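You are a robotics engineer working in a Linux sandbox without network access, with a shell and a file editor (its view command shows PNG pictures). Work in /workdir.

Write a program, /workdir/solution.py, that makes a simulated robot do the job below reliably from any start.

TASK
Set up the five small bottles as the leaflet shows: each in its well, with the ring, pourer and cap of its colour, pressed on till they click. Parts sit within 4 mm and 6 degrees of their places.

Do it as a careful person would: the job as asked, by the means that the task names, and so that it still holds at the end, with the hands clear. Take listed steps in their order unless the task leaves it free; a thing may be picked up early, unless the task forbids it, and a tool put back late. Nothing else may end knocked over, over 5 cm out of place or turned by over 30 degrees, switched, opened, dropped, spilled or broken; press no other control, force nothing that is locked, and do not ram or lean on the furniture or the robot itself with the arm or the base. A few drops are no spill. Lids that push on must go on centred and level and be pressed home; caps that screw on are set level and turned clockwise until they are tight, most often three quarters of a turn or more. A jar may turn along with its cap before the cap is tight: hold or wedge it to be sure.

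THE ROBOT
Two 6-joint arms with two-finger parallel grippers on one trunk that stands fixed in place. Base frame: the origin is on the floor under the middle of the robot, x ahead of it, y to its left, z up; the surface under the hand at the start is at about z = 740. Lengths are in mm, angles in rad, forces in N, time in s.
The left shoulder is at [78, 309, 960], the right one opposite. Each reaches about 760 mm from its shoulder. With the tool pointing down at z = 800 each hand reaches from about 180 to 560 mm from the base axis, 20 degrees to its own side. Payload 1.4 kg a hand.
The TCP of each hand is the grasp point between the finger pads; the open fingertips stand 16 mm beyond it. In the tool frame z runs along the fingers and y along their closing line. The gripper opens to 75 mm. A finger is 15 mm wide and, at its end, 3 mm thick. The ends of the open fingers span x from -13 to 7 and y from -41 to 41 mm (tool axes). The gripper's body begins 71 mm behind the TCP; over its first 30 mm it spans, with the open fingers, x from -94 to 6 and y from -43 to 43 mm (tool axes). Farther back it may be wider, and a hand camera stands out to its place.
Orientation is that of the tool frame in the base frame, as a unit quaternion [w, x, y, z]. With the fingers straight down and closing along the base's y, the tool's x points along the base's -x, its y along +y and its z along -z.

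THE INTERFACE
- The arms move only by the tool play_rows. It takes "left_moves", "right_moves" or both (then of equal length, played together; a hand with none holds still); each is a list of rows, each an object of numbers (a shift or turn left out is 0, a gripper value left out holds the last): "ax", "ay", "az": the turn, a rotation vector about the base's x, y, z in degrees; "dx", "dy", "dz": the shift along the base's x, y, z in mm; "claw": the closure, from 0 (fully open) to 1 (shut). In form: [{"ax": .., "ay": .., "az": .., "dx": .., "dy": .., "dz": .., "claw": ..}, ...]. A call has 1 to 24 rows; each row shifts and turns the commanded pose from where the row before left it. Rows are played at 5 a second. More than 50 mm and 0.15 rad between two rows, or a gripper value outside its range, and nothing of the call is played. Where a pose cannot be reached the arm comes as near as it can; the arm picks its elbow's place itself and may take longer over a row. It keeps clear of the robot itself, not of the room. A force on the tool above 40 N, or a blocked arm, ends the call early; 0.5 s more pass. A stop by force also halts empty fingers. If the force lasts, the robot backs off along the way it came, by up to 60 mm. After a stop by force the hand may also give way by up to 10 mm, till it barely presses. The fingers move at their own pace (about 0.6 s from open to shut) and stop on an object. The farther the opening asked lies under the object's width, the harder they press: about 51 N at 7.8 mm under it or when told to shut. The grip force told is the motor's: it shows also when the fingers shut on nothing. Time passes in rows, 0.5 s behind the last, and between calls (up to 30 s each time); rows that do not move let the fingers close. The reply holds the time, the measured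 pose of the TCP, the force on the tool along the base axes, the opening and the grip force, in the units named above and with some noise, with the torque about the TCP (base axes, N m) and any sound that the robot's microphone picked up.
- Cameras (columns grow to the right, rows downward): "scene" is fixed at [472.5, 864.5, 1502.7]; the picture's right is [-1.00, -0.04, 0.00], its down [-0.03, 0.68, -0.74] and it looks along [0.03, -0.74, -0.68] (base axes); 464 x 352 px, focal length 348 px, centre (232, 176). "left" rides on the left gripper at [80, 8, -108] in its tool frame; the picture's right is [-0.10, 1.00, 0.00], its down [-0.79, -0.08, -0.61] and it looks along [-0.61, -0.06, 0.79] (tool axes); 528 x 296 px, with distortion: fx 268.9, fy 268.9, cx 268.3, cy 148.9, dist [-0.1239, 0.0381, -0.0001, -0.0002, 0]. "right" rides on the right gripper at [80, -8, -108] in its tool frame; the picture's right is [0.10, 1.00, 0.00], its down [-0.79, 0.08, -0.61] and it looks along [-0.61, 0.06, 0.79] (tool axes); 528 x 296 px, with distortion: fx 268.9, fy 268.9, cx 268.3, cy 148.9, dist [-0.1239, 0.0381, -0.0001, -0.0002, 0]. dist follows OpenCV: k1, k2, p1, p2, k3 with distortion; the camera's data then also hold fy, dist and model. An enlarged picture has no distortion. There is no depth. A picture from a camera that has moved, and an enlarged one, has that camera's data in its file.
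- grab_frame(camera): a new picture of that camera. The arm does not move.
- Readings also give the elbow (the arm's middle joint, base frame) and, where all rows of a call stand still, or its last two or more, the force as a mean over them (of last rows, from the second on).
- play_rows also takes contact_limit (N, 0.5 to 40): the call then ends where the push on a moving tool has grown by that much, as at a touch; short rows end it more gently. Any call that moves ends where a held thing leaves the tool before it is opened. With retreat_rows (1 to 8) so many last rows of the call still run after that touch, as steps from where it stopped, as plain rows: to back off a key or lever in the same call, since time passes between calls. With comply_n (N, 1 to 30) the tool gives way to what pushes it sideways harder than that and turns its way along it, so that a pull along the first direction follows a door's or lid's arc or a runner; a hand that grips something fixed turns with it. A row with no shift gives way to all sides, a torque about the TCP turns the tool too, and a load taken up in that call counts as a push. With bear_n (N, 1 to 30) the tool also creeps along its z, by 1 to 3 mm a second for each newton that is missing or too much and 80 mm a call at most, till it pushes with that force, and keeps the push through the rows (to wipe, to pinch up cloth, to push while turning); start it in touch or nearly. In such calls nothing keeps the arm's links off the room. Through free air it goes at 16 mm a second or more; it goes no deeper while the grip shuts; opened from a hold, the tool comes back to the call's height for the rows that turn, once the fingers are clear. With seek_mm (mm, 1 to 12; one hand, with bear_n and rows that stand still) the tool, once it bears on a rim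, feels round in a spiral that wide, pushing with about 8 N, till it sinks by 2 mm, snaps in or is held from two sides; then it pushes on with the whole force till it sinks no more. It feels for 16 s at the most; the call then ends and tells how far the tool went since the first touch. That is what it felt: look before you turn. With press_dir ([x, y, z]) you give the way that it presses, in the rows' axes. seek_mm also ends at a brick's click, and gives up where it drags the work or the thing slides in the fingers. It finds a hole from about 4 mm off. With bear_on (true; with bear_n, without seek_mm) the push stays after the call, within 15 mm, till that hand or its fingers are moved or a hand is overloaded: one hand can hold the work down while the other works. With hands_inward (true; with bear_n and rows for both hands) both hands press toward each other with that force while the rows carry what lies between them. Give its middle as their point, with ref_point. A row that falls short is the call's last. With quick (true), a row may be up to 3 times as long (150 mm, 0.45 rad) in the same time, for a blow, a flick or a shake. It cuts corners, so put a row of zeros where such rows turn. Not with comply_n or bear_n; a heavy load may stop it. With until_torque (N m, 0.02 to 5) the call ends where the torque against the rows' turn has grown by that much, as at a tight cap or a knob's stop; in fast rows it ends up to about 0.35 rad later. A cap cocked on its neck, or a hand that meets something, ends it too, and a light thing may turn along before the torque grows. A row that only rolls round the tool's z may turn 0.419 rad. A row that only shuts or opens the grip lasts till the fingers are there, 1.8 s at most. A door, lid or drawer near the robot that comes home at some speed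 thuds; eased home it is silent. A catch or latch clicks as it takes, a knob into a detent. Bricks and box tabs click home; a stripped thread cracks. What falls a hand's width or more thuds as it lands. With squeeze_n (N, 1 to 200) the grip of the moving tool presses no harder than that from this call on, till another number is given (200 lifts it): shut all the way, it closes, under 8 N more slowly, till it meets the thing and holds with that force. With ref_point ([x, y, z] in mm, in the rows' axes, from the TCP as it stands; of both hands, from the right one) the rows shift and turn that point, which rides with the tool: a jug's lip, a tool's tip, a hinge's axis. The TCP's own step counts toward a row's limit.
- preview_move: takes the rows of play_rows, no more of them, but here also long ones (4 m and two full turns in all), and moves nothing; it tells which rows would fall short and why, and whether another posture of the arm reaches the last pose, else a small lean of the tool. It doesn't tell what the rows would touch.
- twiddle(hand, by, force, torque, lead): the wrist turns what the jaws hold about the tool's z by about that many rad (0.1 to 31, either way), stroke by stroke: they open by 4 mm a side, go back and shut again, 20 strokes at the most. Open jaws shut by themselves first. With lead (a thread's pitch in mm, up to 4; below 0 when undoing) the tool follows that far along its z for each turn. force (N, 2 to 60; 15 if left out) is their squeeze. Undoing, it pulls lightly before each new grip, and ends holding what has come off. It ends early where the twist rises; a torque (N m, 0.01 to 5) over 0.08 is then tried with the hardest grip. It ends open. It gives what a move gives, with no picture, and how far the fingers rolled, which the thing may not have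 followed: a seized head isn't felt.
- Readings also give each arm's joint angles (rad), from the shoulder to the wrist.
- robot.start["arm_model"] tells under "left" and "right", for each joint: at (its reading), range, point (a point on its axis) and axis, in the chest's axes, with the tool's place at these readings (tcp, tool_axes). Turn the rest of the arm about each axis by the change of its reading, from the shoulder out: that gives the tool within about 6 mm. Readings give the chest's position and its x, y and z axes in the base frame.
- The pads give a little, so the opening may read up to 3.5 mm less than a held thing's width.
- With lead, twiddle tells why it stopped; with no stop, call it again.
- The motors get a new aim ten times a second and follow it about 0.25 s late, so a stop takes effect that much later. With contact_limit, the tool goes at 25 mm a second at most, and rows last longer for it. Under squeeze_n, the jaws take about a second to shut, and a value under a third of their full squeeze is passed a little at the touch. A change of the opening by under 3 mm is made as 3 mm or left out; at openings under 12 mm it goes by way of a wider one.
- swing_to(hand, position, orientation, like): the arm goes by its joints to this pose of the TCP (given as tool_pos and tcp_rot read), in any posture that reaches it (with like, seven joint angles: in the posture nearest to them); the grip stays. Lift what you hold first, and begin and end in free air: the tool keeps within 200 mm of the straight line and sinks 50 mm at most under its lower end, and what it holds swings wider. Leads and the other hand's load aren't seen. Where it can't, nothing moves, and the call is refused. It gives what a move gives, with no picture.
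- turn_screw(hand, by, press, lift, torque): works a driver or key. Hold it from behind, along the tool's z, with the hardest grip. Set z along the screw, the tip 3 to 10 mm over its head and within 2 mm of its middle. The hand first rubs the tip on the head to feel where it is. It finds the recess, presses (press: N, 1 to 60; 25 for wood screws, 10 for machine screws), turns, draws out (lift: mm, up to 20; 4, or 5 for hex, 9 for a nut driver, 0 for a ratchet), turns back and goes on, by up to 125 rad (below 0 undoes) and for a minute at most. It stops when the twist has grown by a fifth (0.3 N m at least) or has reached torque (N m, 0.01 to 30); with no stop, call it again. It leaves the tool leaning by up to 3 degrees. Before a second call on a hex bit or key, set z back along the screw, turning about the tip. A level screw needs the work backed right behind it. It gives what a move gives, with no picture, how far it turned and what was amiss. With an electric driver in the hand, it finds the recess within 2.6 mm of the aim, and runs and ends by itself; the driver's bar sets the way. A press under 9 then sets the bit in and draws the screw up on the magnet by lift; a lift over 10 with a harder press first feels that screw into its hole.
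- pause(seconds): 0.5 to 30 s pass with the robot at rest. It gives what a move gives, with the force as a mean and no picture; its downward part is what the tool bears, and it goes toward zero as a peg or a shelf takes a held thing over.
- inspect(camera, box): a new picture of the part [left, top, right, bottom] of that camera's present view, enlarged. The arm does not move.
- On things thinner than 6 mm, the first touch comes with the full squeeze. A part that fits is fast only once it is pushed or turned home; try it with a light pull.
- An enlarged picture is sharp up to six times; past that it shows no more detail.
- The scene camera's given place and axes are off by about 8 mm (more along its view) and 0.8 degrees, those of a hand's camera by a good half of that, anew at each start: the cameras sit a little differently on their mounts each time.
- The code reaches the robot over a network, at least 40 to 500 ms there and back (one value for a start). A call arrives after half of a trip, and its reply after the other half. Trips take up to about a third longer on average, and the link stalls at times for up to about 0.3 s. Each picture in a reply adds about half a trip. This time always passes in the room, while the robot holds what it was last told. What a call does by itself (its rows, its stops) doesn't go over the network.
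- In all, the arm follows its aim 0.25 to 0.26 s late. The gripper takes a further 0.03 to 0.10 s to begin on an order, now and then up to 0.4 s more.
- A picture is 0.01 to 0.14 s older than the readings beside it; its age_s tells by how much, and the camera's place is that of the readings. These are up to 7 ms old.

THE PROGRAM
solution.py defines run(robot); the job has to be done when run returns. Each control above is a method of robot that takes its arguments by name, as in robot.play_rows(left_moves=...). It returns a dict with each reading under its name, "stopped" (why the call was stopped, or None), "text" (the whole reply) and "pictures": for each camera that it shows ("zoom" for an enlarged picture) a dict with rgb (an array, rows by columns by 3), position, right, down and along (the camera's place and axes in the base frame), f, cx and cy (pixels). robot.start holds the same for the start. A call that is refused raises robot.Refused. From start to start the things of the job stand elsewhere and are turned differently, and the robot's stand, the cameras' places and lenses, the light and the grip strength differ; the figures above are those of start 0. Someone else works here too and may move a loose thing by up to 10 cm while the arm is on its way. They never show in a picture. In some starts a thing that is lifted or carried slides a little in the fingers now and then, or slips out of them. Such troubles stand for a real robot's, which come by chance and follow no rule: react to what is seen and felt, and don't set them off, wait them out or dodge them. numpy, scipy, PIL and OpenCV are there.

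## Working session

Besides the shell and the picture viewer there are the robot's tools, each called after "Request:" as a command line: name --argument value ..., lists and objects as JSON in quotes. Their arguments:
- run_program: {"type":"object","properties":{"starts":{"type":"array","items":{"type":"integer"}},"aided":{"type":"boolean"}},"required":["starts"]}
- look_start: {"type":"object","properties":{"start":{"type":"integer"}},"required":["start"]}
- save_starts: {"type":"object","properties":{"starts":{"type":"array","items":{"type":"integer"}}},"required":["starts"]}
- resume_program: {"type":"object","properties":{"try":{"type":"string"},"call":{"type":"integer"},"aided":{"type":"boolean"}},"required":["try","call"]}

Start 0 reads:
time_s: 0.0
left_tool_pos: [280.1, 439.3, 1016.1]
left_tcp_rot: [-0.001, -0.003, 1.0, 0.004]
left_ft_force: [0.5, -0.6, -0.2]
left_torque: [0.01, 0.05, -0.01]
left_finger_gap: 75.1
left_gripper_force: 0.1
left_joint angles: [-0.482, 0.105, 0.0, 1.571, 1.463, 1.58, -0.476]
left_elbow: [102.1, 321.9, 1223.0]
right_tool_pos: [327.0, -221.6, 962.8]
right_tcp_rot: [0.003, 0.0, 1.0, 0.003]
right_ft_force: [-0.3, -0.6, 0.0]
right_torque: [-0.01, 0.01, -0.02]
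right_finger_gap: 75.1
right_gripper_force: 0.0
right_joint angles: [0.244, 0.182, 0.0, 1.695, 1.26, 1.567, 0.244]
right_elbow: [125.1, -284.1, 1219.9]
chest position: [-0.1, 0.2, 959.9]
chest axes: [[1.0, -0.0002, 0.0], [0.0002, 1.0, 0.0], [0.0, 0.0, 1.0]]
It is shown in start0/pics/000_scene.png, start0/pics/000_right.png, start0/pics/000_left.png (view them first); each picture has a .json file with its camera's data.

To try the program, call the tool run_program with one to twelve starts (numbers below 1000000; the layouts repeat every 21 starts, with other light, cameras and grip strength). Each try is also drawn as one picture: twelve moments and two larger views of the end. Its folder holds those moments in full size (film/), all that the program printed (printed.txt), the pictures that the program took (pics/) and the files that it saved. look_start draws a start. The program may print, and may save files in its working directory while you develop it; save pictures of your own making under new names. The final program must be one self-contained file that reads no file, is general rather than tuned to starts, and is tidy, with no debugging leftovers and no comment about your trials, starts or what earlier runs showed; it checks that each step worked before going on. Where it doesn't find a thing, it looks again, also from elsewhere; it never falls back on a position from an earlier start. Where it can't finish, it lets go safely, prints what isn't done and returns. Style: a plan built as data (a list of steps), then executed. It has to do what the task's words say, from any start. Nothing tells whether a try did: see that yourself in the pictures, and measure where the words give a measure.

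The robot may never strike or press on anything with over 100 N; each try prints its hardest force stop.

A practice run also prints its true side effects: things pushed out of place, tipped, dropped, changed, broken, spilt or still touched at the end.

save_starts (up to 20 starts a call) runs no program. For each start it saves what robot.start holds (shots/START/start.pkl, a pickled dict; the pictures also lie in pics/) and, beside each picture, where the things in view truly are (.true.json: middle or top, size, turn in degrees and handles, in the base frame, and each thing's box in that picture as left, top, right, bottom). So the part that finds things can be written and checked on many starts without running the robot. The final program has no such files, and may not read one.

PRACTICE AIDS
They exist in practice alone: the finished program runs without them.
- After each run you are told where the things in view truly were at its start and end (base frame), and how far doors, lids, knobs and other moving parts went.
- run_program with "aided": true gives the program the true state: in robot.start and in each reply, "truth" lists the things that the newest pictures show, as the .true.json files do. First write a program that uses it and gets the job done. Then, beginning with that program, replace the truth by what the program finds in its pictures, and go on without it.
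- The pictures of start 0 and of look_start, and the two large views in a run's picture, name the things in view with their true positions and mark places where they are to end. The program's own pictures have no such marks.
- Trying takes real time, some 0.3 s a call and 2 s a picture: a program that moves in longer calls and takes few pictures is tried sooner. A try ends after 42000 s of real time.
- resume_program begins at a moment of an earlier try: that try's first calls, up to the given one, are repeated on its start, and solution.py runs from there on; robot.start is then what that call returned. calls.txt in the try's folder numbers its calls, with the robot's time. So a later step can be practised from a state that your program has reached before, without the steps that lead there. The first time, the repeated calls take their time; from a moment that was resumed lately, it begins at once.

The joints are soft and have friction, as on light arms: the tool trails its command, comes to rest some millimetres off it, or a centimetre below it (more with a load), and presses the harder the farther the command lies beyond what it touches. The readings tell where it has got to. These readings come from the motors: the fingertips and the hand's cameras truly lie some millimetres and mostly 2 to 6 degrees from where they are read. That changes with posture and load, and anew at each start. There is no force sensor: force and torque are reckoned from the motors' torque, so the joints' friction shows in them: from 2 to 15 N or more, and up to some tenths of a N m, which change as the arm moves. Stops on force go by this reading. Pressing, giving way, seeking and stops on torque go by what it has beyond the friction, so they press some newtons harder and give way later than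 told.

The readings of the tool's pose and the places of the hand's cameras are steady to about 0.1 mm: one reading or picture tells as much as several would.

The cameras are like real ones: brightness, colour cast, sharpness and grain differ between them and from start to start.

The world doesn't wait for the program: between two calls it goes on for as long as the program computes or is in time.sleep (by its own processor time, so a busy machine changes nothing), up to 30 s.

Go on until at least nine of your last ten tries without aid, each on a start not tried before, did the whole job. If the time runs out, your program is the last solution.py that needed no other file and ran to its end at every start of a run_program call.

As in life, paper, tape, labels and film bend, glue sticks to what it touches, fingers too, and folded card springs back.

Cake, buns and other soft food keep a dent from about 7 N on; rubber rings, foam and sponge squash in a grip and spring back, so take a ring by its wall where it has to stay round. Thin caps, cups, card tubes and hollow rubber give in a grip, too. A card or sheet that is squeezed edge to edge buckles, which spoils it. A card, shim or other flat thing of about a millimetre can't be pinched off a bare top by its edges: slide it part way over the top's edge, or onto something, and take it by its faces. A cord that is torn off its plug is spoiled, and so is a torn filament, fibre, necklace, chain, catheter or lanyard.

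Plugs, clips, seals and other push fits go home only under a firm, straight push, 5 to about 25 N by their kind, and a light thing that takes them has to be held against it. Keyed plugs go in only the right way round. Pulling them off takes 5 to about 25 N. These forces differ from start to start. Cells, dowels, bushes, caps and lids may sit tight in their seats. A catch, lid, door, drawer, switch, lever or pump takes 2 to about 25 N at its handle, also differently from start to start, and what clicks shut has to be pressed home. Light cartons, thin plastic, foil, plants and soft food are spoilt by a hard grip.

```bash
cd /workdir; ls -laR . | head -60; cat start0/pics/*.json; nproc; free -g; python3 -V
```

```text
.:
total 16
drwxr-xr-x  4 agent agent 4096 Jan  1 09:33 .
drwxr-xr-x 22 root  root  4096 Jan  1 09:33 ..
drwxr-xr-x  2 agent agent 4096 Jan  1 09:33 pics
drwxr-xr-x  3 agent agent 4096 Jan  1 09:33 start0

./pics:
total 8
drwxr-xr-x 2 agent agent 4096 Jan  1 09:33 .
drwxr-xr-x 4 agent agent 4096 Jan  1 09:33 ..

./start0:
total 12
drwxr-xr-x 3 agent agent 4096 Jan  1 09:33 .
drwxr-xr-x 4 agent agent 4096 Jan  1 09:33 ..
drwxr-xr-x 2 agent agent 4096 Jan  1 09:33 pics

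./start0/pics:
total 728
drwxr-xr-x 2 agent agent   4096 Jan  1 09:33 .
drwxr-xr-x 3 agent agent   4096 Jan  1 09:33 ..
-rw-r--r-- 1 agent agent    275 Jan  1  1970 000_left.json
-rw-r--r-- 1 agent agent 207994 Jan  1  1970 000_left.png
-rw-r--r-- 1 agent agent    276 Jan  1  1970 000_right.json
-rw-r--r-- 1 agent agent 250981 Jan  1  1970 000_right.png
-rw-r--r-- 1 agent agent    196 Jan  1  1970 000_scene.json
-rw-r--r-- 1 agent agent 258986 Jan  1  1970 000_scene.png
{"position": [200.3, 445.6, 1123.7], "right": [0.094, 0.9955, 0.0106], "down": [0.7873, -0.0809, 0.6113], "along": [0.6093, -0.0491, -0.7913], "f": 268.9, "cx": 268.3, "cy": 148.9, "fy": 268.9, "dist": [-0.1239, 0.0381, -0.0001, -0.0002, 0], "model": "radial", "age_s": 0.12}{"position": [246.5, -230.5, 1069.6], "right": [-0.0968, 0.9953, 0.0054], "down": [0.7831, 0.0728, 0.6176], "along": [0.6143, 0.0641, -0.7865], "f": 268.9, "cx": 268.3, "cy": 148.9, "fy": 268.9, "dist": [-0.1239, 0.0381, -0.0001, -0.0002, 0], "model": "radial", "age_s": 0.13}{"position": [472.5, 864.5, 1502.7], "right": [-0.9991, -0.0416, 0.0], "down": [-0.0281, 0.6765, -0.7359], "along": [0.0306, -0.7353, -0.677], "f": 347.6, "cx": 232.0, "cy": 176.0, "age_s": 0.135}2
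               total        used        free      shared  buff/cache   available
Mem:               3           0           3           0           0           3
Swap:              0           0           0
Python 3.13.15
```

View /workdir/start0/pics/000_scene.png

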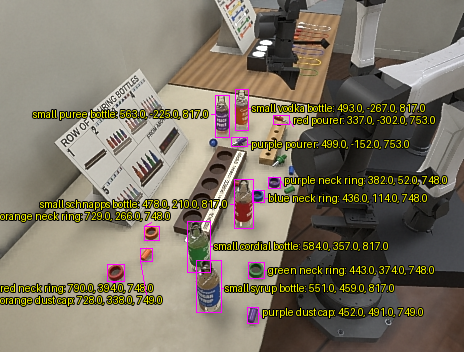

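View /workdir/start0/pics/000_right.png

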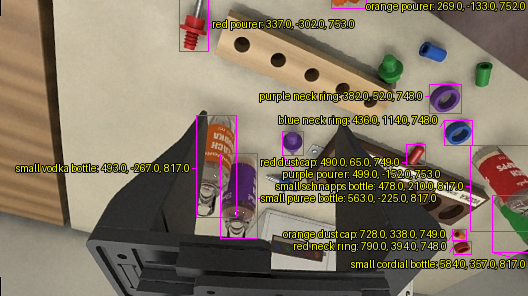

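View /workdir/start0/pics/000_left.png

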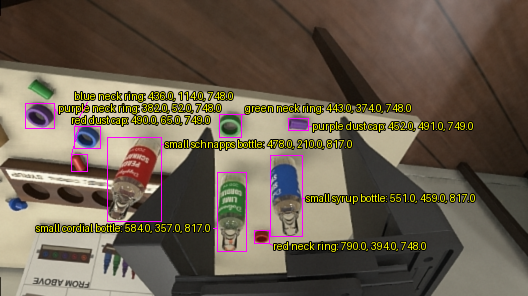

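Request:
save_starts --starts '[0,1,2,3,4,5,6,7,8,9,10,11,12,13,14,15,16,17,18,19]'

```text
shots/0: start.pkl, pics/000_scene.true.json, pics/000_right.true.json, pics/000_left.true.json
shots/1: start.pkl, pics/000_scene.true.json, pics/000_right.true.json, pics/000_left.true.json
shots/2: start.pkl, pics/000_scene.true.json, pics/000_right.true.json, pics/000_left.true.json
shots/3: start.pkl, pics/000_scene.true.json, pics/000_right.true.json, pics/000_left.true.json
shots/4: start.pkl, pics/000_scene.true.json, pics/000_right.true.json, pics/000_left.true.json
shots/5: start.pkl, pics/000_scene.true.json, pics/000_right.true.json, pics/000_left.true.json
shots/6: start.pkl, pics/000_scene.true.json, pics/000_right.true.json, pics/000_left.true.json
shots/7: start.pkl, pics/000_scene.true.json, pics/000_right.true.json, pics/000_left.true.json
shots/8: start.pkl, pics/000_scene.true.json, pics/000_right.true.json, pics/000_left.true.json
shots/9: start.pkl, pics/000_scene.true.json, pics/000_right.true.json, pics/000_left.true.json
shots/10: start.pkl, pics/000_scene.true.json, pics/000_right.true.json, pics/000_left.true.json
shots/11: start.pkl, pics/000_scene.true.json, pics/000_right.true.json, pics/000_left.true.json
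shots/12: start.pkl, pics/000_scene.true.json, pics/000_right.true.json, pics/000_left.true.json
shots/13: start.pkl, pics/000_scene.true.json, pics/000_right.true.json, pics/000_left.true.json
shots/14: start.pkl, pics/000_scene.true.json, pics/000_right.true.json, pics/000_left.true.json
shots/15: start.pkl, pics/000_scene.true.json, pics/000_right.true.json, pics/000_left.true.json
shots/16: start.pkl, pics/000_scene.true.json, pics/000_right.true.json, pics/000_left.true.json
shots/17: start.pkl, pics/000_scene.true.json, pics/000_right.true.json, pics/000_left.true.json
shots/18: start.pkl, pics/000_scene.true.json, pics/000_right.true.json, pics/000_left.true.json
shots/19: start.pkl, pics/000_scene.true.json, pics/000_right.true.json, pics/000_left.true.json
```

Request:
look_start --start 1

```text
time_s: 0.0
left_tool_pos: [249.2, 478.1, 961.6]
left_tcp_rot: [-0.004, -0.002, 1.0, 0.007]
left_ft_force: [-0.4, -0.5, 0.5]
left_torque: [0.05, 0.0, -0.02]
left_finger_gap: 75.1
left_gripper_force: 0.0
left_joint angles: [-0.644, 0.082, 0.0, 1.815, 1.243, 1.587, -0.641]
left_elbow: [93.1, 324.9, 1222.9]
right_tool_pos: [322.2, -94.6, 963.5]
right_tcp_rot: [0.008, -0.003, 1.0, -0.001]
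right_ft_force: [-0.5, 0.7, -1.1]
right_torque: [0.0, 0.02, 0.0]
right_finger_gap: 75.1
right_gripper_force: 0.0
right_joint angles: [0.597, 0.363, 0.0, 1.456, 1.311, 1.581, 0.59]
right_elbow: [153.9, -236.0, 1207.0]
chest position: [-0.1, -0.0, 959.9]
chest axes: [[1.0, -0.0002, 0.0], [0.0002, 1.0, 0.0], [0.0, 0.0, 1.0]]
pictures: runs/002_start1/pics/000_scene.png, runs/002_start1/pics/000_right.png, runs/002_start1/pics/000_left.png
```

```bash
cd /workdir; ls shots/0 shots/0/pics; cat shots/0/pics/000_scene.true.json; echo; cat shots/0/pics/000_right.true.json; echo; cat shots/0/pics/000_left.true.json; python3 -c "
import pickle
d=pickle.load(open('shots/0/start.pkl','rb'))
for k,v in d.items():
    if k!='pictures': print(k,repr(v))
for k,v in d['pictures'].items(): print(k,{a:(b if a!='rgb' else b.shape) for a,b in v.items()})
"; pip list 2>/dev/null
```

```text
shots/0:
pics
start.pkl

shots/0/pics:
000_left.json
000_left.png
000_left.true.json
000_right.json
000_right.png
000_right.true.json
000_scene.json
000_scene.png
000_scene.true.json
{"time_s": 0.0, "things": [{"name": "small vodka bottle", "centre": [493.0, -267.0, 817.0], "size": [50.0, 50.0, 154.0], "yaw": 54.0, "tilt": 0, "foot_top_z": [740.0, 894.0], "box": [235, 89, 248, 130]}, {"name": "orange neck ring", "centre": [729.0, 266.0, 748.0], "size": [38.0, 36.0, 16.0], "yaw": 53.0, "tilt": 0, "foot_top_z": [740.0, 756.0], "box": [144, 226, 159, 240]}, {"name": "small schnapps bottle", "centre": [478.0, 210.0, 817.0], "size": [50.0, 50.0, 154.0], "yaw": 88.0, "tilt": 0, "foot_top_z": [740.0, 894.0], "box": [234, 179, 253, 228]}, {"name": "red neck ring", "centre": [790.0, 394.0, 748.0], "size": [38.0, 36.0, 16.0], "yaw": -34.0, "tilt": 0, "foot_top_z": [740.0, 756.0], "box": [107, 264, 124, 281]}, {"name":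 "small puree bottle", "centre": [563.0, -225.0, 817.0], "size": [50.0, 50.0, 154.0], "yaw": 180.0, "tilt": 0, "foot_top_z": [740.0, 894.0], "box": [215, 95, 229, 137]}, {"name": "purple neck ring", "centre": [382.0, 52.0, 748.0], "size": [38.0, 36.0, 16.0], "yaw": -104.0, "tilt": 0, "foot_top_z": [740.0, 756.0], "box": [268, 177, 280, 188]}, {"name": "small cordial bottle", "centre": [584.0, 357.0, 817.0], "size": [50.0, 50.0, 154.0], "yaw": 92.0, "tilt": 0, "foot_top_z": [740.0, 894.0], "box": [187, 221, 210, 272]}, {"name": "green neck ring", "centre": [443.0, 374.0, 748.0], "size": [38.0, 36.0, 16.0], "yaw": -179.0, "tilt": 0, "foot_top_z": [740.0, 756.0], "box": [248, 262, 264, 278]}, {"name": "small syrup bottle", "centre": [551.0, 459.0, 817.0], "size": [50.0, 50.0, 154.0], "yaw": -14.0, "tilt": 0, "foot_top_z": [740.0, 894.0], "box": [196, 260, 221, 312]}, {"name": "blue neck ring", "centre": [436.0, 114.0, 748.0], "size": [38.0, 36.0, 16.0], "yaw": -150.0, "tilt": 0, "foot_top_z": [740.0, 756.0], "box": [252, 190, 264, 202]}, {"name": "orange pourer", "centre": [269.0, -133.0, 752.0], "size": [31.0, 31.0, 61.0], "yaw": 102.0, "tilt": 110, "foot_top_z": [724.0, 780.0]}, {"name": "orange dust cap", "centre": [728.0, 338.0, 749.0], "size": [19.0, 19.0, 31.0], "yaw": 66.0, "tilt": 92, "foot_top_z": [739.0, 759.0], "box": [140, 248, 152, 261]}, {"name": "red pourer", "centre": [337.0, -302.0, 753.0], "size": [31.0, 31.0, 61.0], "yaw": 111.0, "tilt": 108, "foot_top_z": [723.0, 782.0], "box": [273, 115, 289, 124]}, {"name": "red dust cap", "centre": [490.0, 65.0, 749.0], "size": [19.0, 19.0, 31.0], "yaw": 176.0, "tilt": 92, "foot_top_z": [739.0, 759.0]}, {"name": "purple pourer", "centre": [499.0, -152.0, 753.0], "size": [31.0, 31.0, 61.0], "yaw": -172.0, "tilt": 108,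 "foot_top_z": [728.0, 778.0], "box": [231, 137, 247, 146]}, {"name": "purple dust cap", "centre": [452.0, 491.0, 749.0], "size": [19.0, 19.0, 31.0], "yaw": 74.0, "tilt": 92, "foot_top_z": [739.0, 759.0], "box": [247, 307, 258, 323]}]}
{"time_s": 0.0, "things": [{"name": "small vodka bottle", "centre": [493.0, -267.0, 817.0], "size": [50.0, 50.0, 154.0], "yaw": 54.0, "tilt": 0, "foot_top_z": [740.0, 894.0], "box": [196, 115, 236, 217]}, {"name": "orange neck ring", "centre": [729.0, 266.0, 748.0], "size": [38.0, 36.0, 16.0], "yaw": 53.0, "tilt": 0, "foot_top_z": [740.0, 756.0]}, {"name": "small schnapps bottle", "centre": [478.0, 210.0, 817.0], "size": [50.0, 50.0, 154.0], "yaw": 88.0, "tilt": 0, "foot_top_z": [740.0, 894.0], "box": [470, 145, 538, 231]}, {"name": "red neck ring", "centre": [790.0, 394.0, 748.0], "size": [38.0, 36.0, 16.0], "yaw": -34.0, "tilt": 0, "foot_top_z": [740.0, 756.0], "box": [453, 241, 471, 254]}, {"name": "small puree bottle", "centre": [563.0, -225.0, 817.0], "size": [50.0, 50.0, 154.0], "yaw": 180.0, "tilt": 0, "foot_top_z": [740.0, 894.0], "box": [220, 153, 257, 238]}, {"name": "purple neck ring", "centre": [382.0, 52.0, 748.0], "size": [38.0, 36.0, 16.0], "yaw": -104.0, "tilt": 0, "foot_top_z": [740.0, 756.0], "box": [429, 84, 461, 113]}, {"name": "small cordial bottle", "centre": [584.0, 357.0, 817.0], "size": [50.0, 50.0, 154.0], "yaw": 92.0, "tilt": 0, "foot_top_z": [740.0, 894.0], "box": [492, 195, 538, 252]}, {"name": "green neck ring", "centre": [443.0, 374.0, 748.0], "size": [38.0, 36.0, 16.0], "yaw": -179.0, "tilt": 0, "foot_top_z": [740.0, 756.0]}, {"name": "small syrup bottle", "centre": [551.0, 459.0, 817.0], "size": [50.0, 50.0, 154.0], "yaw": -14.0, "tilt": 0, "foot_top_z": [740.0, 894.0]}, {"name": "blue neck ring", "centre":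 [436.0, 114.0, 748.0], "size": [38.0, 36.0, 16.0], "yaw": -150.0, "tilt": 0, "foot_top_z": [740.0, 756.0], "box": [444, 120, 472, 145]}, {"name": "orange pourer", "centre": [269.0, -133.0, 752.0], "size": [31.0, 31.0, 61.0], "yaw": 102.0, "tilt": 110, "foot_top_z": [724.0, 780.0], "box": [331, -10, 366, 8]}, {"name": "orange dust cap", "centre": [728.0, 338.0, 749.0], "size": [19.0, 19.0, 31.0], "yaw": 66.0, "tilt": 92, "foot_top_z": [739.0, 759.0], "box": [452, 229, 466, 240]}, {"name": "red pourer", "centre": [337.0, -302.0, 753.0], "size": [31.0, 31.0, 61.0], "yaw": 111.0, "tilt": 108, "foot_top_z": [723.0, 782.0], "box": [179, -6, 208, 51]}, {"name": "red dust cap", "centre": [490.0, 65.0, 749.0], "size": [19.0, 19.0, 31.0], "yaw": 176.0, "tilt": 92, "foot_top_z": [739.0, 759.0], "box": [406, 144, 425, 165]}, {"name": "purple pourer", "centre": [499.0, -152.0, 753.0], "size": [31.0, 31.0, 61.0], "yaw": -172.0, "tilt": 108, "foot_top_z": [728.0, 778.0], "box": [282, 131, 303, 155]}, {"name": "purple dust cap", "centre": [452.0, 491.0, 749.0], "size": [19.0, 19.0, 31.0], "yaw": 74.0, "tilt": 92, "foot_top_z": [739.0, 759.0]}]}
{"time_s": 0.0, "things": [{"name": "small vodka bottle", "centre": [493.0, -267.0, 817.0], "size": [50.0, 50.0, 154.0], "yaw": 54.0, "tilt": 0, "foot_top_z": [740.0, 894.0]}, {"name": "orange neck ring", "centre": [729.0, 266.0, 748.0], "size": [38.0, 36.0, 16.0], "yaw": 53.0, "tilt": 0, "foot_top_z": [740.0, 756.0]}, {"name": "small schnapps bottle", "centre": [478.0, 210.0, 817.0], "size": [50.0, 50.0, 154.0], "yaw": 88.0, "tilt": 0, "foot_top_z": [740.0, 894.0], "box": [107, 137, 161, 221]}, {"name": "red neck ring", "centre": [790.0, 394.0, 748.0], "size": [38.0, 36.0, 16.0], "yaw": -34.0, "tilt": 0, "foot_top_z": [740.0, 756.0], "box": [254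, 230, 269, 243]}, {"name": "small puree bottle", "centre": [563.0, -225.0, 817.0], "size": [50.0, 50.0, 154.0], "yaw": 180.0, "tilt": 0, "foot_top_z": [740.0, 894.0]}, {"name": "purple neck ring", "centre": [382.0, 52.0, 748.0], "size": [38.0, 36.0, 16.0], "yaw": -104.0, "tilt": 0, "foot_top_z": [740.0, 756.0], "box": [25, 103, 54, 128]}, {"name": "small cordial bottle", "centre": [584.0, 357.0, 817.0], "size": [50.0, 50.0, 154.0], "yaw": 92.0, "tilt": 0, "foot_top_z": [740.0, 894.0], "box": [217, 172, 246, 251]}, {"name": "green neck ring", "centre": [443.0, 374.0, 748.0], "size": [38.0, 36.0, 16.0], "yaw": -179.0, "tilt": 0, "foot_top_z": [740.0, 756.0], "box": [219, 114, 241, 137]}, {"name": "small syrup bottle", "centre": [551.0, 459.0, 817.0], "size": [50.0, 50.0, 154.0], "yaw": -14.0, "tilt": 0, "foot_top_z": [740.0, 894.0], "box": [270, 155, 302, 236]}, {"name": "blue neck ring", "centre": [436.0, 114.0, 748.0], "size": [38.0, 36.0, 16.0], "yaw": -150.0, "tilt": 0, "foot_top_z": [740.0, 756.0], "box": [74, 126, 100, 148]}, {"name": "orange pourer", "centre": [269.0, -133.0, 752.0], "size": [31.0, 31.0, 61.0], "yaw": 102.0, "tilt": 110, "foot_top_z": [724.0, 780.0]}, {"name": "orange dust cap", "centre": [728.0, 338.0, 749.0], "size": [19.0, 19.0, 31.0], "yaw": 66.0, "tilt": 92, "foot_top_z": [739.0, 759.0]}, {"name": "red pourer", "centre": [337.0, -302.0, 753.0], "size": [31.0, 31.0, 61.0], "yaw": 111.0, "tilt": 108, "foot_top_z": [723.0, 782.0]}, {"name": "red dust cap", "centre": [490.0, 65.0, 749.0], "size": [19.0, 19.0, 31.0], "yaw": 176.0, "tilt": 92, "foot_top_z": [739.0, 759.0], "box": [71, 154, 87, 171]}, {"name": "purple pourer", "centre": [499.0, -152.0, 753.0], "size": [31.0, 31.0, 61.0], "yaw": -172.0, "tilt": 108, "foot_top_z": [728.0, 778.0]}, {"name":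 "purple dust cap", "centre": [452.0, 491.0, 749.0], "size": [19.0, 19.0, 31.0], "yaw": 74.0, "tilt": 92, "foot_top_z": [739.0, 759.0], "box": [288, 118, 308, 130]}]}stopped None
text 'time_s: 0.0\nleft_tool_pos: [280.1, 439.3, 1016.1]\nleft_tcp_rot: [-0.001, -0.003, 1.0, 0.004]\nleft_ft_force: [0.5, -0.6, -0.2]\nleft_torque: [0.01, 0.05, -0.01]\nleft_finger_gap: 75.1\nleft_gripper_force: 0.1\nleft_joint angles: [-0.482, 0.105, 0.0, 1.571, 1.463, 1.58, -0.476]\nleft_elbow: [102.1, 321.9, 1223.0]\nright_tool_pos: [327.0, -221.6, 962.8]\nright_tcp_rot: [0.003, 0.0, 1.0, 0.003]\nright_ft_force: [-0.3, -0.6, 0.0]\nright_torque: [-0.01, 0.01, -0.02]\nright_finger_gap: 75.1\nright_gripper_force: 0.0\nright_joint angles: [0.244, 0.182, 0.0, 1.695, 1.26, 1.567, 0.244]\nright_elbow: [125.1, -284.1, 1219.9]\nchest position: [-0.1, 0.2, 959.9]\nchest axes: [[1.0, -0.0002, 0.0], [0.0002, 1.0, 0.0], [0.0, 0.0, 1.0]]'
time_s 0.0
left_tool_pos [280.1, 439.3, 1016.1]
left_tcp_rot [-0.001, -0.003, 1.0, 0.004]
left_ft_force [0.5, -0.6, -0.2]
left_torque [0.01, 0.05, -0.01]
left_finger_gap 75.1
left_gripper_force 0.1
left_joint angles [-0.482, 0.105, 0.0, 1.571, 1.463, 1.58, -0.476]
left_elbow [102.1, 321.9, 1223.0]
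right_tool_pos [327.0, -221.6, 962.8]
right_tcp_rot [0.003, 0.0, 1.0, 0.003]
right_ft_force [-0.3, -0.6, 0.0]
right_torque [-0.01, 0.01, -0.02]
right_finger_gap 75.1
right_gripper_force 0.0
right_joint angles [0.244, 0.182, 0.0, 1.695, 1.26, 1.567, 0.244]
right_elbow [125.1, -284.1, 1219.9]
chest position [-0.1, 0.2, 959.9]
chest axes [[1.0, -0.0002, 0.0], [0.0002, 1.0, 0.0], [0.0, 0.0, 1.0]]
arm_model {'left': {'at': [-0.48154, 0.10524, 0.0, 1.5708, 1.46206, 1.57952, -0.47647], 'range': [[-2.58309, 3.01942], [-1.53589, 2.05949], [0.0, 0.0], [0.03491, 3.05433], [-1.53589, 1.53589], [0.03491, 3.10669], [-2.05949, 2.05949]], 'point': [[60.0, 300.0, -40.9], [77.7, 309.2, 0.0], [77.7, 309.2, 0.0], [102.3, 322.1, 262.5], [323.9, 437.9, 296.5], [359.1, 456.3, 222.6], [324.0, 438.3, 187.2]], 'axis': [[0.0, 0.0, -1.0], [-0.4632, 0.8863, 0.0], [0.0, 0.0, 0.0], [-0.4632, 0.8863, 0.0], [-0.4632, 0.8863, 0.0], [0.8863, 0.4632, 0.0035], [0.0009, -0.0094, 1.0]], 'slides': [False, False, False, False, False, False, False], 'tcp': [279.9, 439.3, 56.2], 'tool_axes': [[-1.0, -0.0052, 0.0009], [-0.0052, 0.9999, 0.0094], [-0.0009, 0.0094, -1.0]]}, 'right': {'at': [0.24504, 0.18117, 0.0, 1.69471, 1.25943, 1.56748, 0.24417], 'range': [[-2.58309, 3.01942], [-1.53589, 2.05949], [0.0, 0.0], [0.03491, 3.05433], [-1.53589, 1.53589], [0.03491, 3.10669], [-2.05949, 2.05949]], 'point': [[60.0, -300.0, -40.9], [79.4, -295.1, 0.0], [79.4, -295.1, 0.0], [125.5, -283.6, 259.7], [369.7, -222.5, 243.3], [408.5, -212.8, 169.6], [370.4, -222.2, 134.0]], 'axis': [[0.0, 0.0, 1.0], [-0.2427, 0.9701, 0.0], [0.0, 0.0, 0.0], [-0.2427, 0.9701, 0.0], [-0.2427, 0.9701, 0.0], [-0.9701, -0.2427, -0.0063], [0.0053, 0.0048, -1.0]], 'slides': [False, False, False, False, False, False, False], 'tcp': [327.1, -221.7, 2.8],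 'tool_axes': [[-1.0, -0.0009, -0.0053], [-0.001, 1.0, 0.0048], [0.0053, 0.0048, -1.0]]}}
scene {'position': array([ 472.5,  864.5, 1502.7]), 'right': array([-0.9991, -0.0416,  0.    ]), 'down': array([-0.0281,  0.6765, -0.7359]), 'along': array([ 0.0306, -0.7353, -0.677 ]), 'f': 347.6, 'cx': 232.0, 'cy': 176.0, 'age_s': 0.135, 'rgb': (352, 464, 3)}
right {'position': array([ 246.5, -230.5, 1069.6]), 'right': array([-0.0968,  0.9953,  0.0054]), 'down': array([0.7831, 0.0728, 0.6176]), 'along': array([ 0.6143,  0.0641, -0.7865]), 'f': 268.9, 'cx': 268.3, 'cy': 148.9, 'fy': 268.9, 'dist': array([-1.239e-01,  3.810e-02, -1.000e-04, -2.000e-04,  0.000e+00]), 'model': 'radial', 'age_s': 0.13, 'rgb': (296, 528, 3)}
left {'position': array([ 200.3,  445.6, 1123.7]), 'right': array([0.094 , 0.9955, 0.0106]), 'down': array([ 0.7873, -0.0809,  0.6113]), 'along': array([ 0.6093, -0.0491, -0.7913]), 'f': 268.9, 'cx': 268.3, 'cy': 148.9, 'fy': 268.9, 'dist': array([-1.239e-01,  3.810e-02, -1.000e-04, -2.000e-04,  0.000e+00]), 'model': 'radial', 'age_s': 0.12, 'rgb': (296, 528, 3)}
```

View /workdir/runs/002_start1/pics/000_scene.png

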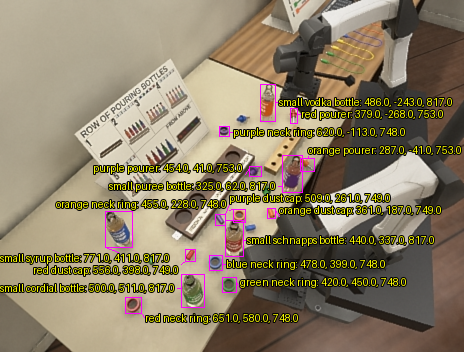

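```bash
cd /workdir; cat > solution.py <<'EOF'
import numpy as np
from PIL import Image
def run(robot):
    print(robot.start.get('truth'))
    for i,box in enumerate([[40,60,210,230],[60,110,140,170],[100,80,180,140],[80,160,160,220],[120,130,200,190],[160,130,300,240],[170,160,250,240],[190,130,270,190],[240,100,320,180]]):
        r=robot.inspect(camera='scene',box=box)
        p=r['pictures']
        print(box,{k:{a:(b if a!='rgb' else b.shape) for a,b in v.items()} for k,v in p.items()})
        print(r['text'])
    print(r.keys())
EOF
```

```text
(no output)
```

Request:
run_program --starts '[0]' --aided true

```text
start 0: the program ran to its end; ended at 1 s after 9 calls; force stops 0; side effects: none; picture: runs/003_start0/film.png
truly, at the start (base frame, mm): small vodka bottle middle [493.0, -267.0, 817.0], turned 54.0 degrees; orange neck ring middle [729.0, 266.0, 748.0], turned 53.0 degrees; small schnapps bottle middle [478.0, 210.0, 817.0], turned 88.0 degrees; red neck ring middle [790.0, 394.0, 748.0], turned -34.0 degrees; small puree bottle middle [563.0, -225.0, 817.0], turned 180.0 degrees; purple neck ring middle [382.0, 52.0, 748.0], turned -104.0 degrees; small cordial bottle middle [584.0, 357.0, 817.0], turned 92.0 degrees; green neck ring middle [443.0, 374.0, 748.0], turned -179.0 degrees; small syrup bottle middle [551.0, 459.0, 817.0], turned -14.0 degrees; blue neck ring middle [436.0, 114.0, 748.0], turned -150.0 degrees; orange pourer middle [269.0, -133.0, 752.0], turned 102.0 degrees; orange dust cap middle [728.0, 338.0, 749.0], turned 66.0 degrees; red pourer middle [337.0, -302.0, 753.0], turned 111.0 degrees; red dust cap middle [490.0, 65.0, 749.0], turned 176.0 degrees; purple pourer middle [499.0, -152.0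, 753.0], turned -172.0 degrees; purple dust cap middle [452.0, 491.0, 749.0], turned 74.0 degrees
truly, at the end (base frame, mm): small vodka bottle middle [493.0, -267.0, 817.0], turned 54.0 degrees; orange neck ring middle [729.0, 266.0, 748.0], turned 53.0 degrees; small schnapps bottle middle [478.0, 210.0, 817.0], turned 88.0 degrees; red neck ring middle [790.0, 394.0, 748.0], turned -34.0 degrees; small puree bottle middle [563.0, -225.0, 817.0], turned 180.0 degrees; purple neck ring middle [382.0, 52.0, 748.0], turned -104.0 degrees; small cordial bottle middle [584.0, 357.0, 817.0], turned 92.0 degrees; green neck ring middle [443.0, 374.0, 748.0], turned -179.0 degrees; small syrup bottle middle [551.0, 459.0, 817.0], turned -14.0 degrees; blue neck ring middle [436.0, 114.0, 748.0], turned -150.0 degrees; orange pourer middle [269.0, -133.0, 752.0], turned 102.0 degrees; orange dust cap middle [728.0, 338.0, 749.0], turned 66.0 degrees; red pourer middle [337.0, -302.0, 753.0], turned 111.0 degrees; red dust cap middle [490.0, 65.0, 749.0], turned 176.0 degrees; purple pourer middle [499.0, -152.0, 753.0], turned -172.0 degrees; purple dust cap middle [452.0, 491.0, 749.0], turned 74.0 degrees
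b': (352, 464, 3)}}
5.80 times; it has an f, cx and cy of its own
[100, 80, 180, 140] {'zoom': {'position': array([ 472.5,  864.5, 1502.7]), 'right': array([-0.9991, -0.0416,  0.    ]), 'down': array([-0.0281,  0.6765, -0.7359]), 'along': array([ 0.0306, -0.7353, -0.677 ]), 'f': 2016.1, 'cx': 765.6, 'cy': 558.8, 'age_s': 0.121, 'rgb': (352, 464, 3)}}
5.80 times; it has an f, cx and cy of its own
[80, 160, 160, 220] {'zoom': {'position': array([ 472.5,  864.5, 1502.7]), 'right': array([-0.9991, -0.0416,  0.    ]), 'down': array([-0.0281,  0.6765, -0.7359]), 'along': array([ 0.0306, -0.7353, -0.677 ]), 'f': 2016.1, 'cx': 881.6, 'cy': 94.8, 'age_s': 0.111, 'rgb': (352, 464, 3)}}
5.80 times; it has an f, cx and cy of its own
[120, 130, 200, 190] {'zoom': {'position': array([ 472.5,  864.5, 1502.7]), 'right': array([-0.9991, -0.0416,  0.    ]), 'down': array([-0.0281,  0.6765, -0.7359]), 'along': array([ 0.0306, -0.7353, -0.677 ]), 'f': 2016.1, 'cx': 649.6, 'cy': 268.8, 'age_s': 0.134, 'rgb': (352, 464, 3)}}
5.80 times; it has an f, cx and cy of its own
[160, 130, 300, 240] {'zoom': {'position': array([ 472.5,  864.5, 1502.7]), 'right': array([-0.9991, -0.0416,  0.    ]), 'down': array([-0.0281,  0.6765, -0.7359]), 'along': array([ 0.0306, -0.7353, -0.677 ]), 'f': 1112.3, 'cx': 238.4, 'cy': 147.2, 'age_s': 0.114, 'rgb': (352, 464, 3)}}
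3.20 times; it has an f, cx and cy of its own
[170, 160, 250, 240] {'zoom': {'position': array([ 472.5,  864.5, 1502.7]), 'right': array([-0.9991, -0.0416,  0.    ]), 'down': array([-0.0281,  0.6765, -0.7359]), 'along': array([ 0.0306, -0.7353, -0.677 ]), 'f': 1529.5, 'cx': 328.8, 'cy': 70.4, 'age_s': 0.137, 'rgb': (352, 464, 3)}}
4.40 times; it has an f, cx and cy of its own
[190, 130, 270, 190] {'zoom': {'position': array([ 472.5,  864.5, 1502.7]), 'right': array([-0.9991, -0.0416,  0.    ]), 'down': array([-0.0281,  0.6765, -0.7359]), 'along': array([ 0.0306, -0.7353, -0.677 ]), 'f': 2016.1, 'cx': 243.6, 'cy': 268.8, 'age_s': 0.117, 'rgb': (352, 464, 3)}}
5.80 times; it has an f, cx and cy of its own
[240, 100, 320, 180] {'zoom': {'position': array([ 472.5,  864.5, 1502.7]), 'right': array([-0.9991, -0.0416,  0.    ]), 'down': array([-0.0281,  0.6765, -0.7359]), 'along': array([ 0.0306, -0.7353, -0.677 ]), 'f': 1529.5, 'cx': 20.8, 'cy': 334.4, 'age_s': 0.107, 'rgb': (352, 464, 3)}}
4.40 times; it has an f, cx and cy of its own
dict_keys(['stopped', 'text', '4.40 times; it has an f, cx and cy of its own', 'truth', 'pictures'])
```

```bash
cd /workdir; ls -R runs/003_start0; cat runs/003_start0/calls.txt; python3 -c "
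from PIL import Image
import glob
fs=sorted(glob.glob('runs/003_start0/pics/*zoom*.png'))
print(fs)
W=Image.new('RGB',(464*3,352*3))
for i,f in enumerate(fs): W.paste(Image.open(f),(464*(i%3),352*(i//3)))
W.save('pics/z0.png')
"
```

```text
runs/003_start0:
calls.txt
film
film.png
pics
printed.txt
solution.py

runs/003_start0/film:
00_0s.png
01_0s.png
02_0s.png
03_0s.png
04_0s.png
05_0s.png
06_1s.png
07_1s.png
08_1s.png
09_1s.png
10_1s.png
11_1s.png

runs/003_start0/pics:
000_left.json
000_left.png
000_right.json
000_right.png
000_scene.json
000_scene.png
001_zoom.json
001_zoom.png
002_zoom.json
002_zoom.png
003_zoom.json
003_zoom.png
004_zoom.json
004_zoom.png
005_zoom.json
005_zoom.png
006_zoom.json
006_zoom.png
007_zoom.json
007_zoom.png
008_zoom.json
008_zoom.png
009_zoom.json
009_zoom.png
1 0.0 s inspect
2 0.1 s inspect
3 0.2 s inspect
4 0.3 s inspect
5 0.4 s inspect
6 0.5 s inspect
7 0.6 s inspect
8 0.7 s inspect
9 0.7 s inspect
['runs/003_start0/pics/001_zoom.png', 'runs/003_start0/pics/002_zoom.png', 'runs/003_start0/pics/003_zoom.png', 'runs/003_start0/pics/004_zoom.png', 'runs/003_start0/pics/005_zoom.png', 'runs/003_start0/pics/006_zoom.png', 'runs/003_start0/pics/007_zoom.png', 'runs/003_start0/pics/008_zoom.png', 'runs/003_start0/pics/009_zoom.png']
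```

View /workdir/pics/z0.png

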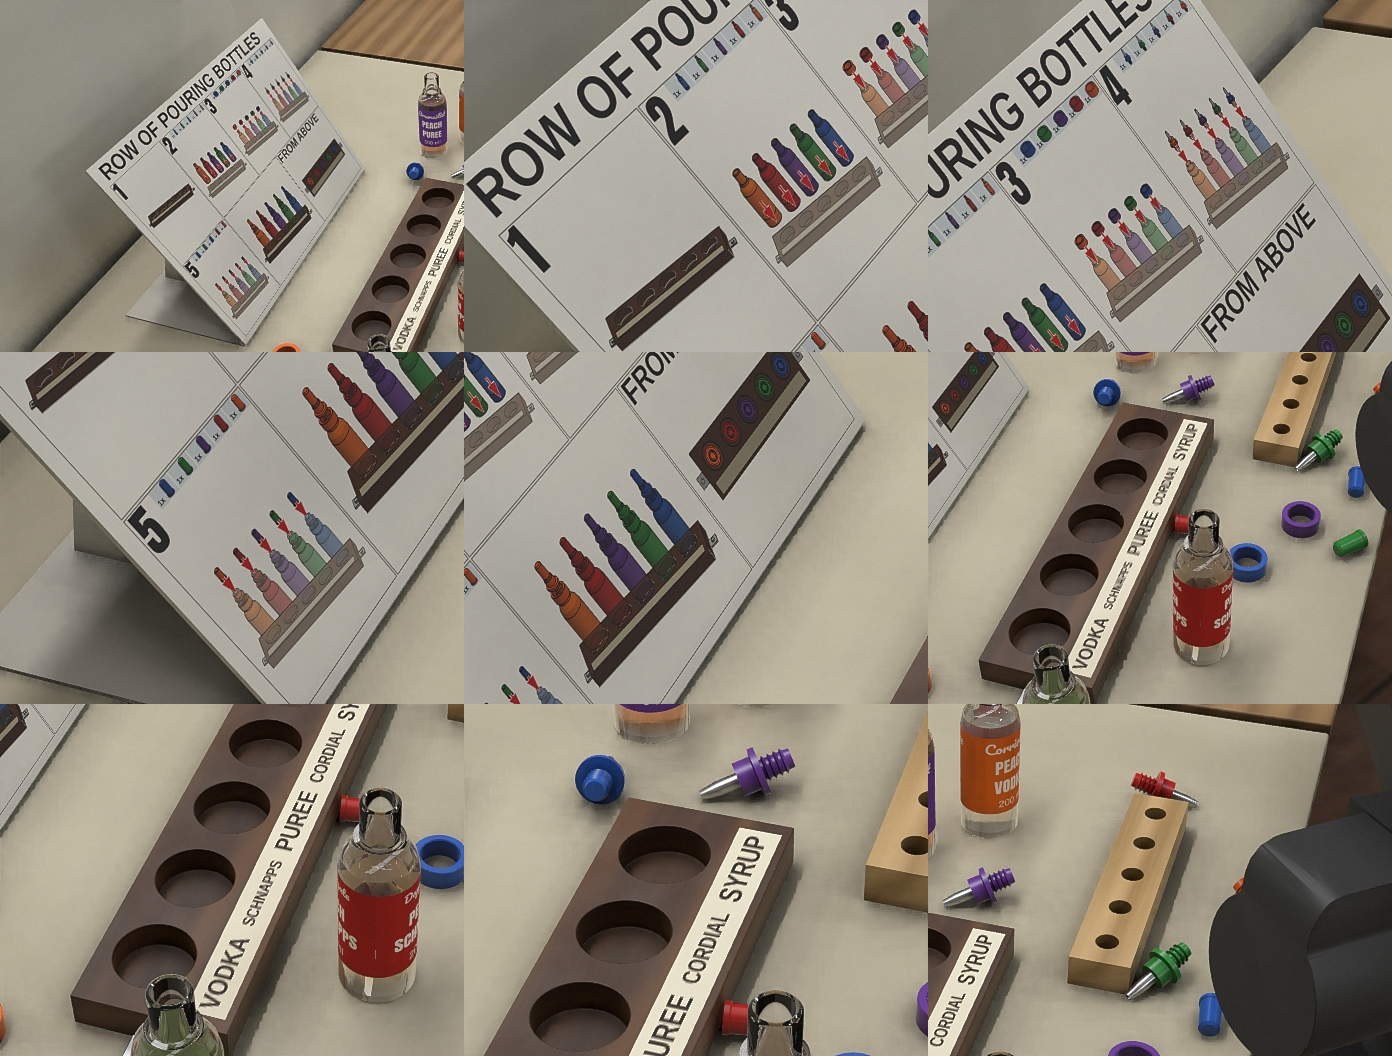

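View /workdir/runs/003_start0/film.png

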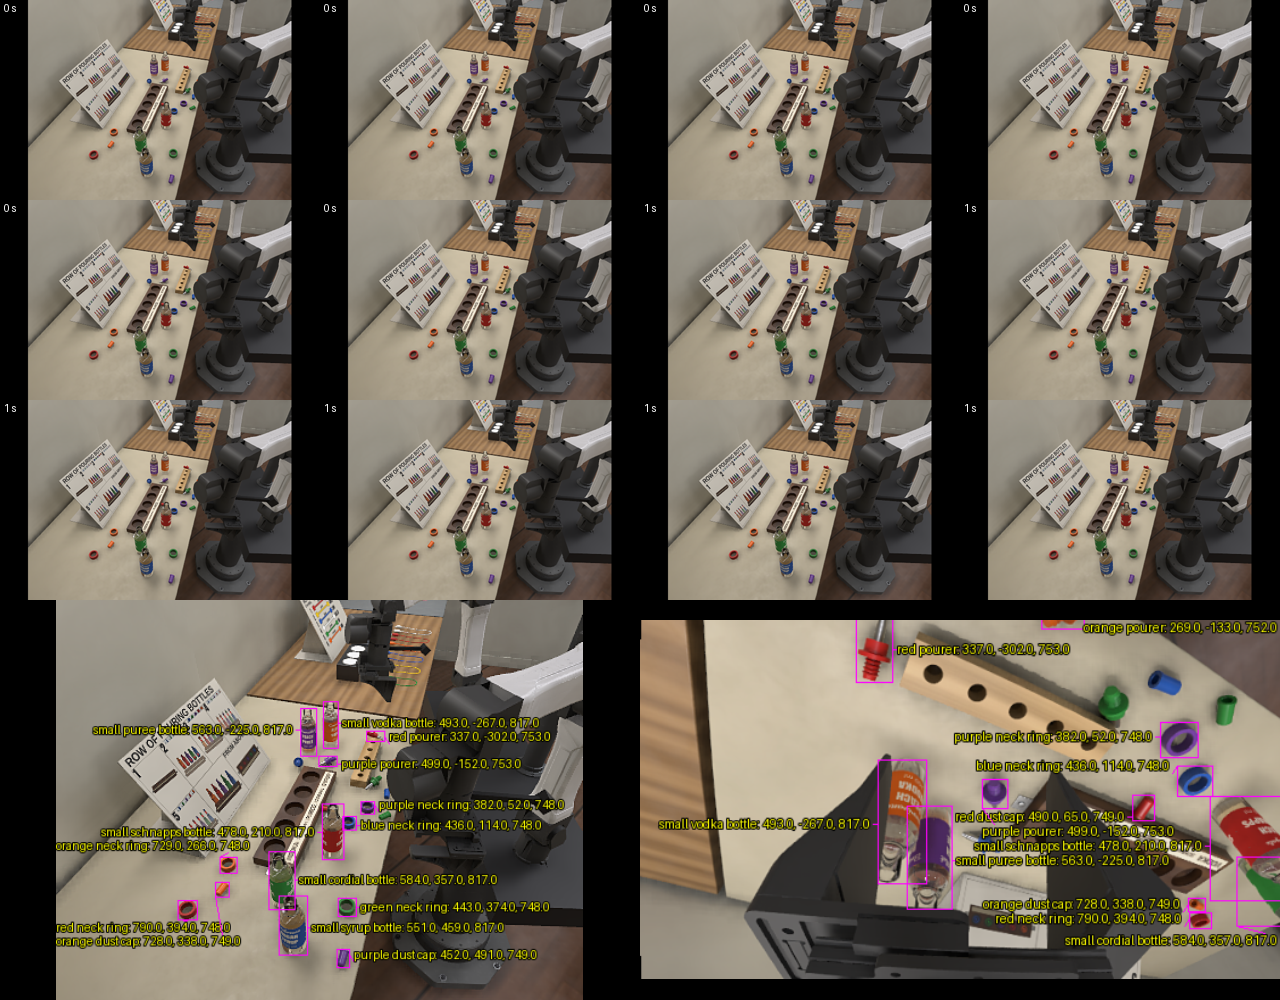

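```bash
cd /workdir; python3 -c "
from PIL import Image
import pickle
for part in range(4):
    W=Image.new('RGB',(696*3,528*2))
    for i in range(6):
        s=part*6+i
        if s>19: break
        d=pickle.load(open(f'shots/{s}/start.pkl','rb'))
        W.paste(Image.fromarray(d['pictures']['scene']['rgb']).resize((696,528),Image.LANCZOS),(696*(i%3),528*(i//3)))
    W.save(f'pics/scenes{part}.png')
for s in range(20):
    d=pickle.load(open(f'shots/{s}/start.pkl','rb'))
    p=d['pictures']['scene']
    print(s,p['position'],p['along'],p['f'],p['rgb'].shape,d['pictures']['left']['rgb'].shape,d['pictures']['left']['f'],d['left_tool_pos'],d['right_tool_pos'],d['chest position'])
"
```

```text
0 [ 472.5  864.5 1502.7] [ 0.0306 -0.7353 -0.677 ] 347.6 (352, 464, 3) (296, 528, 3) 268.9 [280.1, 439.3, 1016.1] [327.0, -221.6, 962.8] [-0.1, 0.2, 959.9]
1 [ 323.5  744.  1696.5] [ 0.1751 -0.5526 -0.8148] 338.7 (352, 464, 3) (296, 528, 3) 268.9 [249.2, 478.1, 961.6] [322.2, -94.6, 963.5] [-0.1, -0.0, 959.9]
2 [ 381.7  959.5 1597.1] [ 0.0933 -0.6835 -0.7239] 357.5 (352, 464, 3) (296, 528, 3) 268.9 [232.1, 500.8, 961.7] [316.5, -100.9, 964.3] [0.2, 0.0, 959.9]
3 [ -43.1  986.6 1922.7] [ 0.3454 -0.5733 -0.743 ] 483.6 (352, 464, 3) (296, 528, 3) 268.9 [292.7, 414.8, 988.2] [277.6, -185.9, 1014.6] [0.0, -0.0, 960.1]
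4 [ 128.3 1422.1 2203.2] [ 0.1442 -0.6599 -0.7374] 483.6 (352, 464, 3) (296, 528, 3) 268.9 [282.3, 173.4, 1021.8] [252.8, -99.8, 1007.2] [0.0, 0.0, 959.8]
5 [ 237.4  187.6 1876.5] [ 0.2151  0.0135 -0.9765] 371.7 (352, 464, 3) (296, 528, 3) 268.9 [275.9, 447.6, 961.6] [346.4, -190.5, 964.0] [0.1, -0.2, 960.1]
6 [ 247.7  544.3 1644.6] [ 0.2367 -0.509  -0.8276] 307.1 (352, 464, 3) (296, 528, 3) 268.9 [295.1, 406.0, 960.9] [330.6, -216.1, 963.1] [0.1, -0.1, 960.0]
7 [ 381.9 1301.3 1605.2] [ 0.0459 -0.8079 -0.5875] 463.9 (352, 464, 3) (296, 528, 3) 268.9 [254.5, 96.7, 1019.2] [299.0, -148.2, 963.3] [0.1, 0.0, 960.1]
8 [  87.7 1227.9 2241.1] [ 0.1699 -0.5997 -0.782 ] 483.6 (352, 464, 3) (296, 528, 3) 268.9 [296.0, 408.8, 960.7] [289.2, -269.5, 963.2] [0.1, 0.0, 960.0]
9 [ 256.6  930.1 1446.1] [ 0.1057 -0.7549 -0.6473] 318.5 (352, 464, 3) (296, 528, 3) 268.9 [300.2, 147.0, 997.0] [307.1, -127.4, 963.7] [0.0, -0.3, 960.1]
10 [ 268.2 1325.1 1605. ] [ 0.154  -0.7882 -0.5959] 478.0 (352, 464, 3) (296, 528, 3) 268.9 [238.0, 488.2, 962.5] [269.3, -70.0, 1017.5] [-0.2, -0.0, 959.8]
11 [ 197.3 1620.7 2080.3] [ 0.1378 -0.7457 -0.6519] 483.6 (352, 464, 3) (296, 528, 3) 268.9 [311.1, 241.7, 999.9] [273.4, -12.5, 986.1] [0.2, -0.1, 960.0]
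12 [ 369.4  804.4 1386.8] [ 0.1021 -0.7891 -0.6057] 350.2 (352, 464, 3) (296, 528, 3) 268.9 [275.8, 12.8, 964.3] [273.1, -285.1, 962.4] [0.1, 0.1, 960.1]
13 [ 417.9  607.1 1701.8] [-0.0145 -0.5257 -0.8506] 338.1 (352, 464, 3) (296, 528, 3) 268.9 [286.4, 431.0, 1000.9] [320.4, -231.0, 987.6] [0.0, 0.0, 960.1]
14 [ 251.2  294.4 1868.1] [ 0.1437 -0.2312 -0.9622] 299.4 (352, 464, 3) (296, 528, 3) 268.9 [284.4, 425.2, 961.2] [336.8, -205.5, 963.6] [0.1, 0.1, 959.9]
15 [  42.3   56.3 2158.3] [ 0.2353 -0.01   -0.9719] 483.6 (352, 464, 3) (296, 528, 3) 268.9 [288.4, 423.0, 963.1] [281.6, -173.4, 1022.1] [-0.1, 0.0, 959.9]
16 [ 459.  1014.8 1414.7] [ 0.0299 -0.8167 -0.5764] 424.1 (352, 464, 3) (296, 528, 3) 268.9 [314.1, 238.7, 996.5] [271.9, -40.0, 964.1] [-0.0, 0.0, 960.1]
17 [ 470.6  803.8 1450.5] [ 0.0392 -0.7658 -0.6418] 353.2 (352, 464, 3) (296, 528, 3) 268.9 [316.3, 105.7, 963.9] [363.1, -245.8, 963.5] [0.1, 0.2, 960.0]
18 [  38.1  131.4 1854. ] [ 0.3973 -0.1029 -0.9119] 384.1 (352, 464, 3) (296, 528, 3) 268.9 [309.2, 369.9, 960.8] [296.9, -292.2, 962.8] [-0.1, -0.1, 960.1]
19 [ 355.5  663.7 1657.1] [ 0.1002 -0.5783 -0.8097] 297.8 (352, 464, 3) (296, 528, 3) 268.9 [271.0, 51.0, 987.5] [291.6, -265.2, 998.5] [0.2, -0.2, 959.9]
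```

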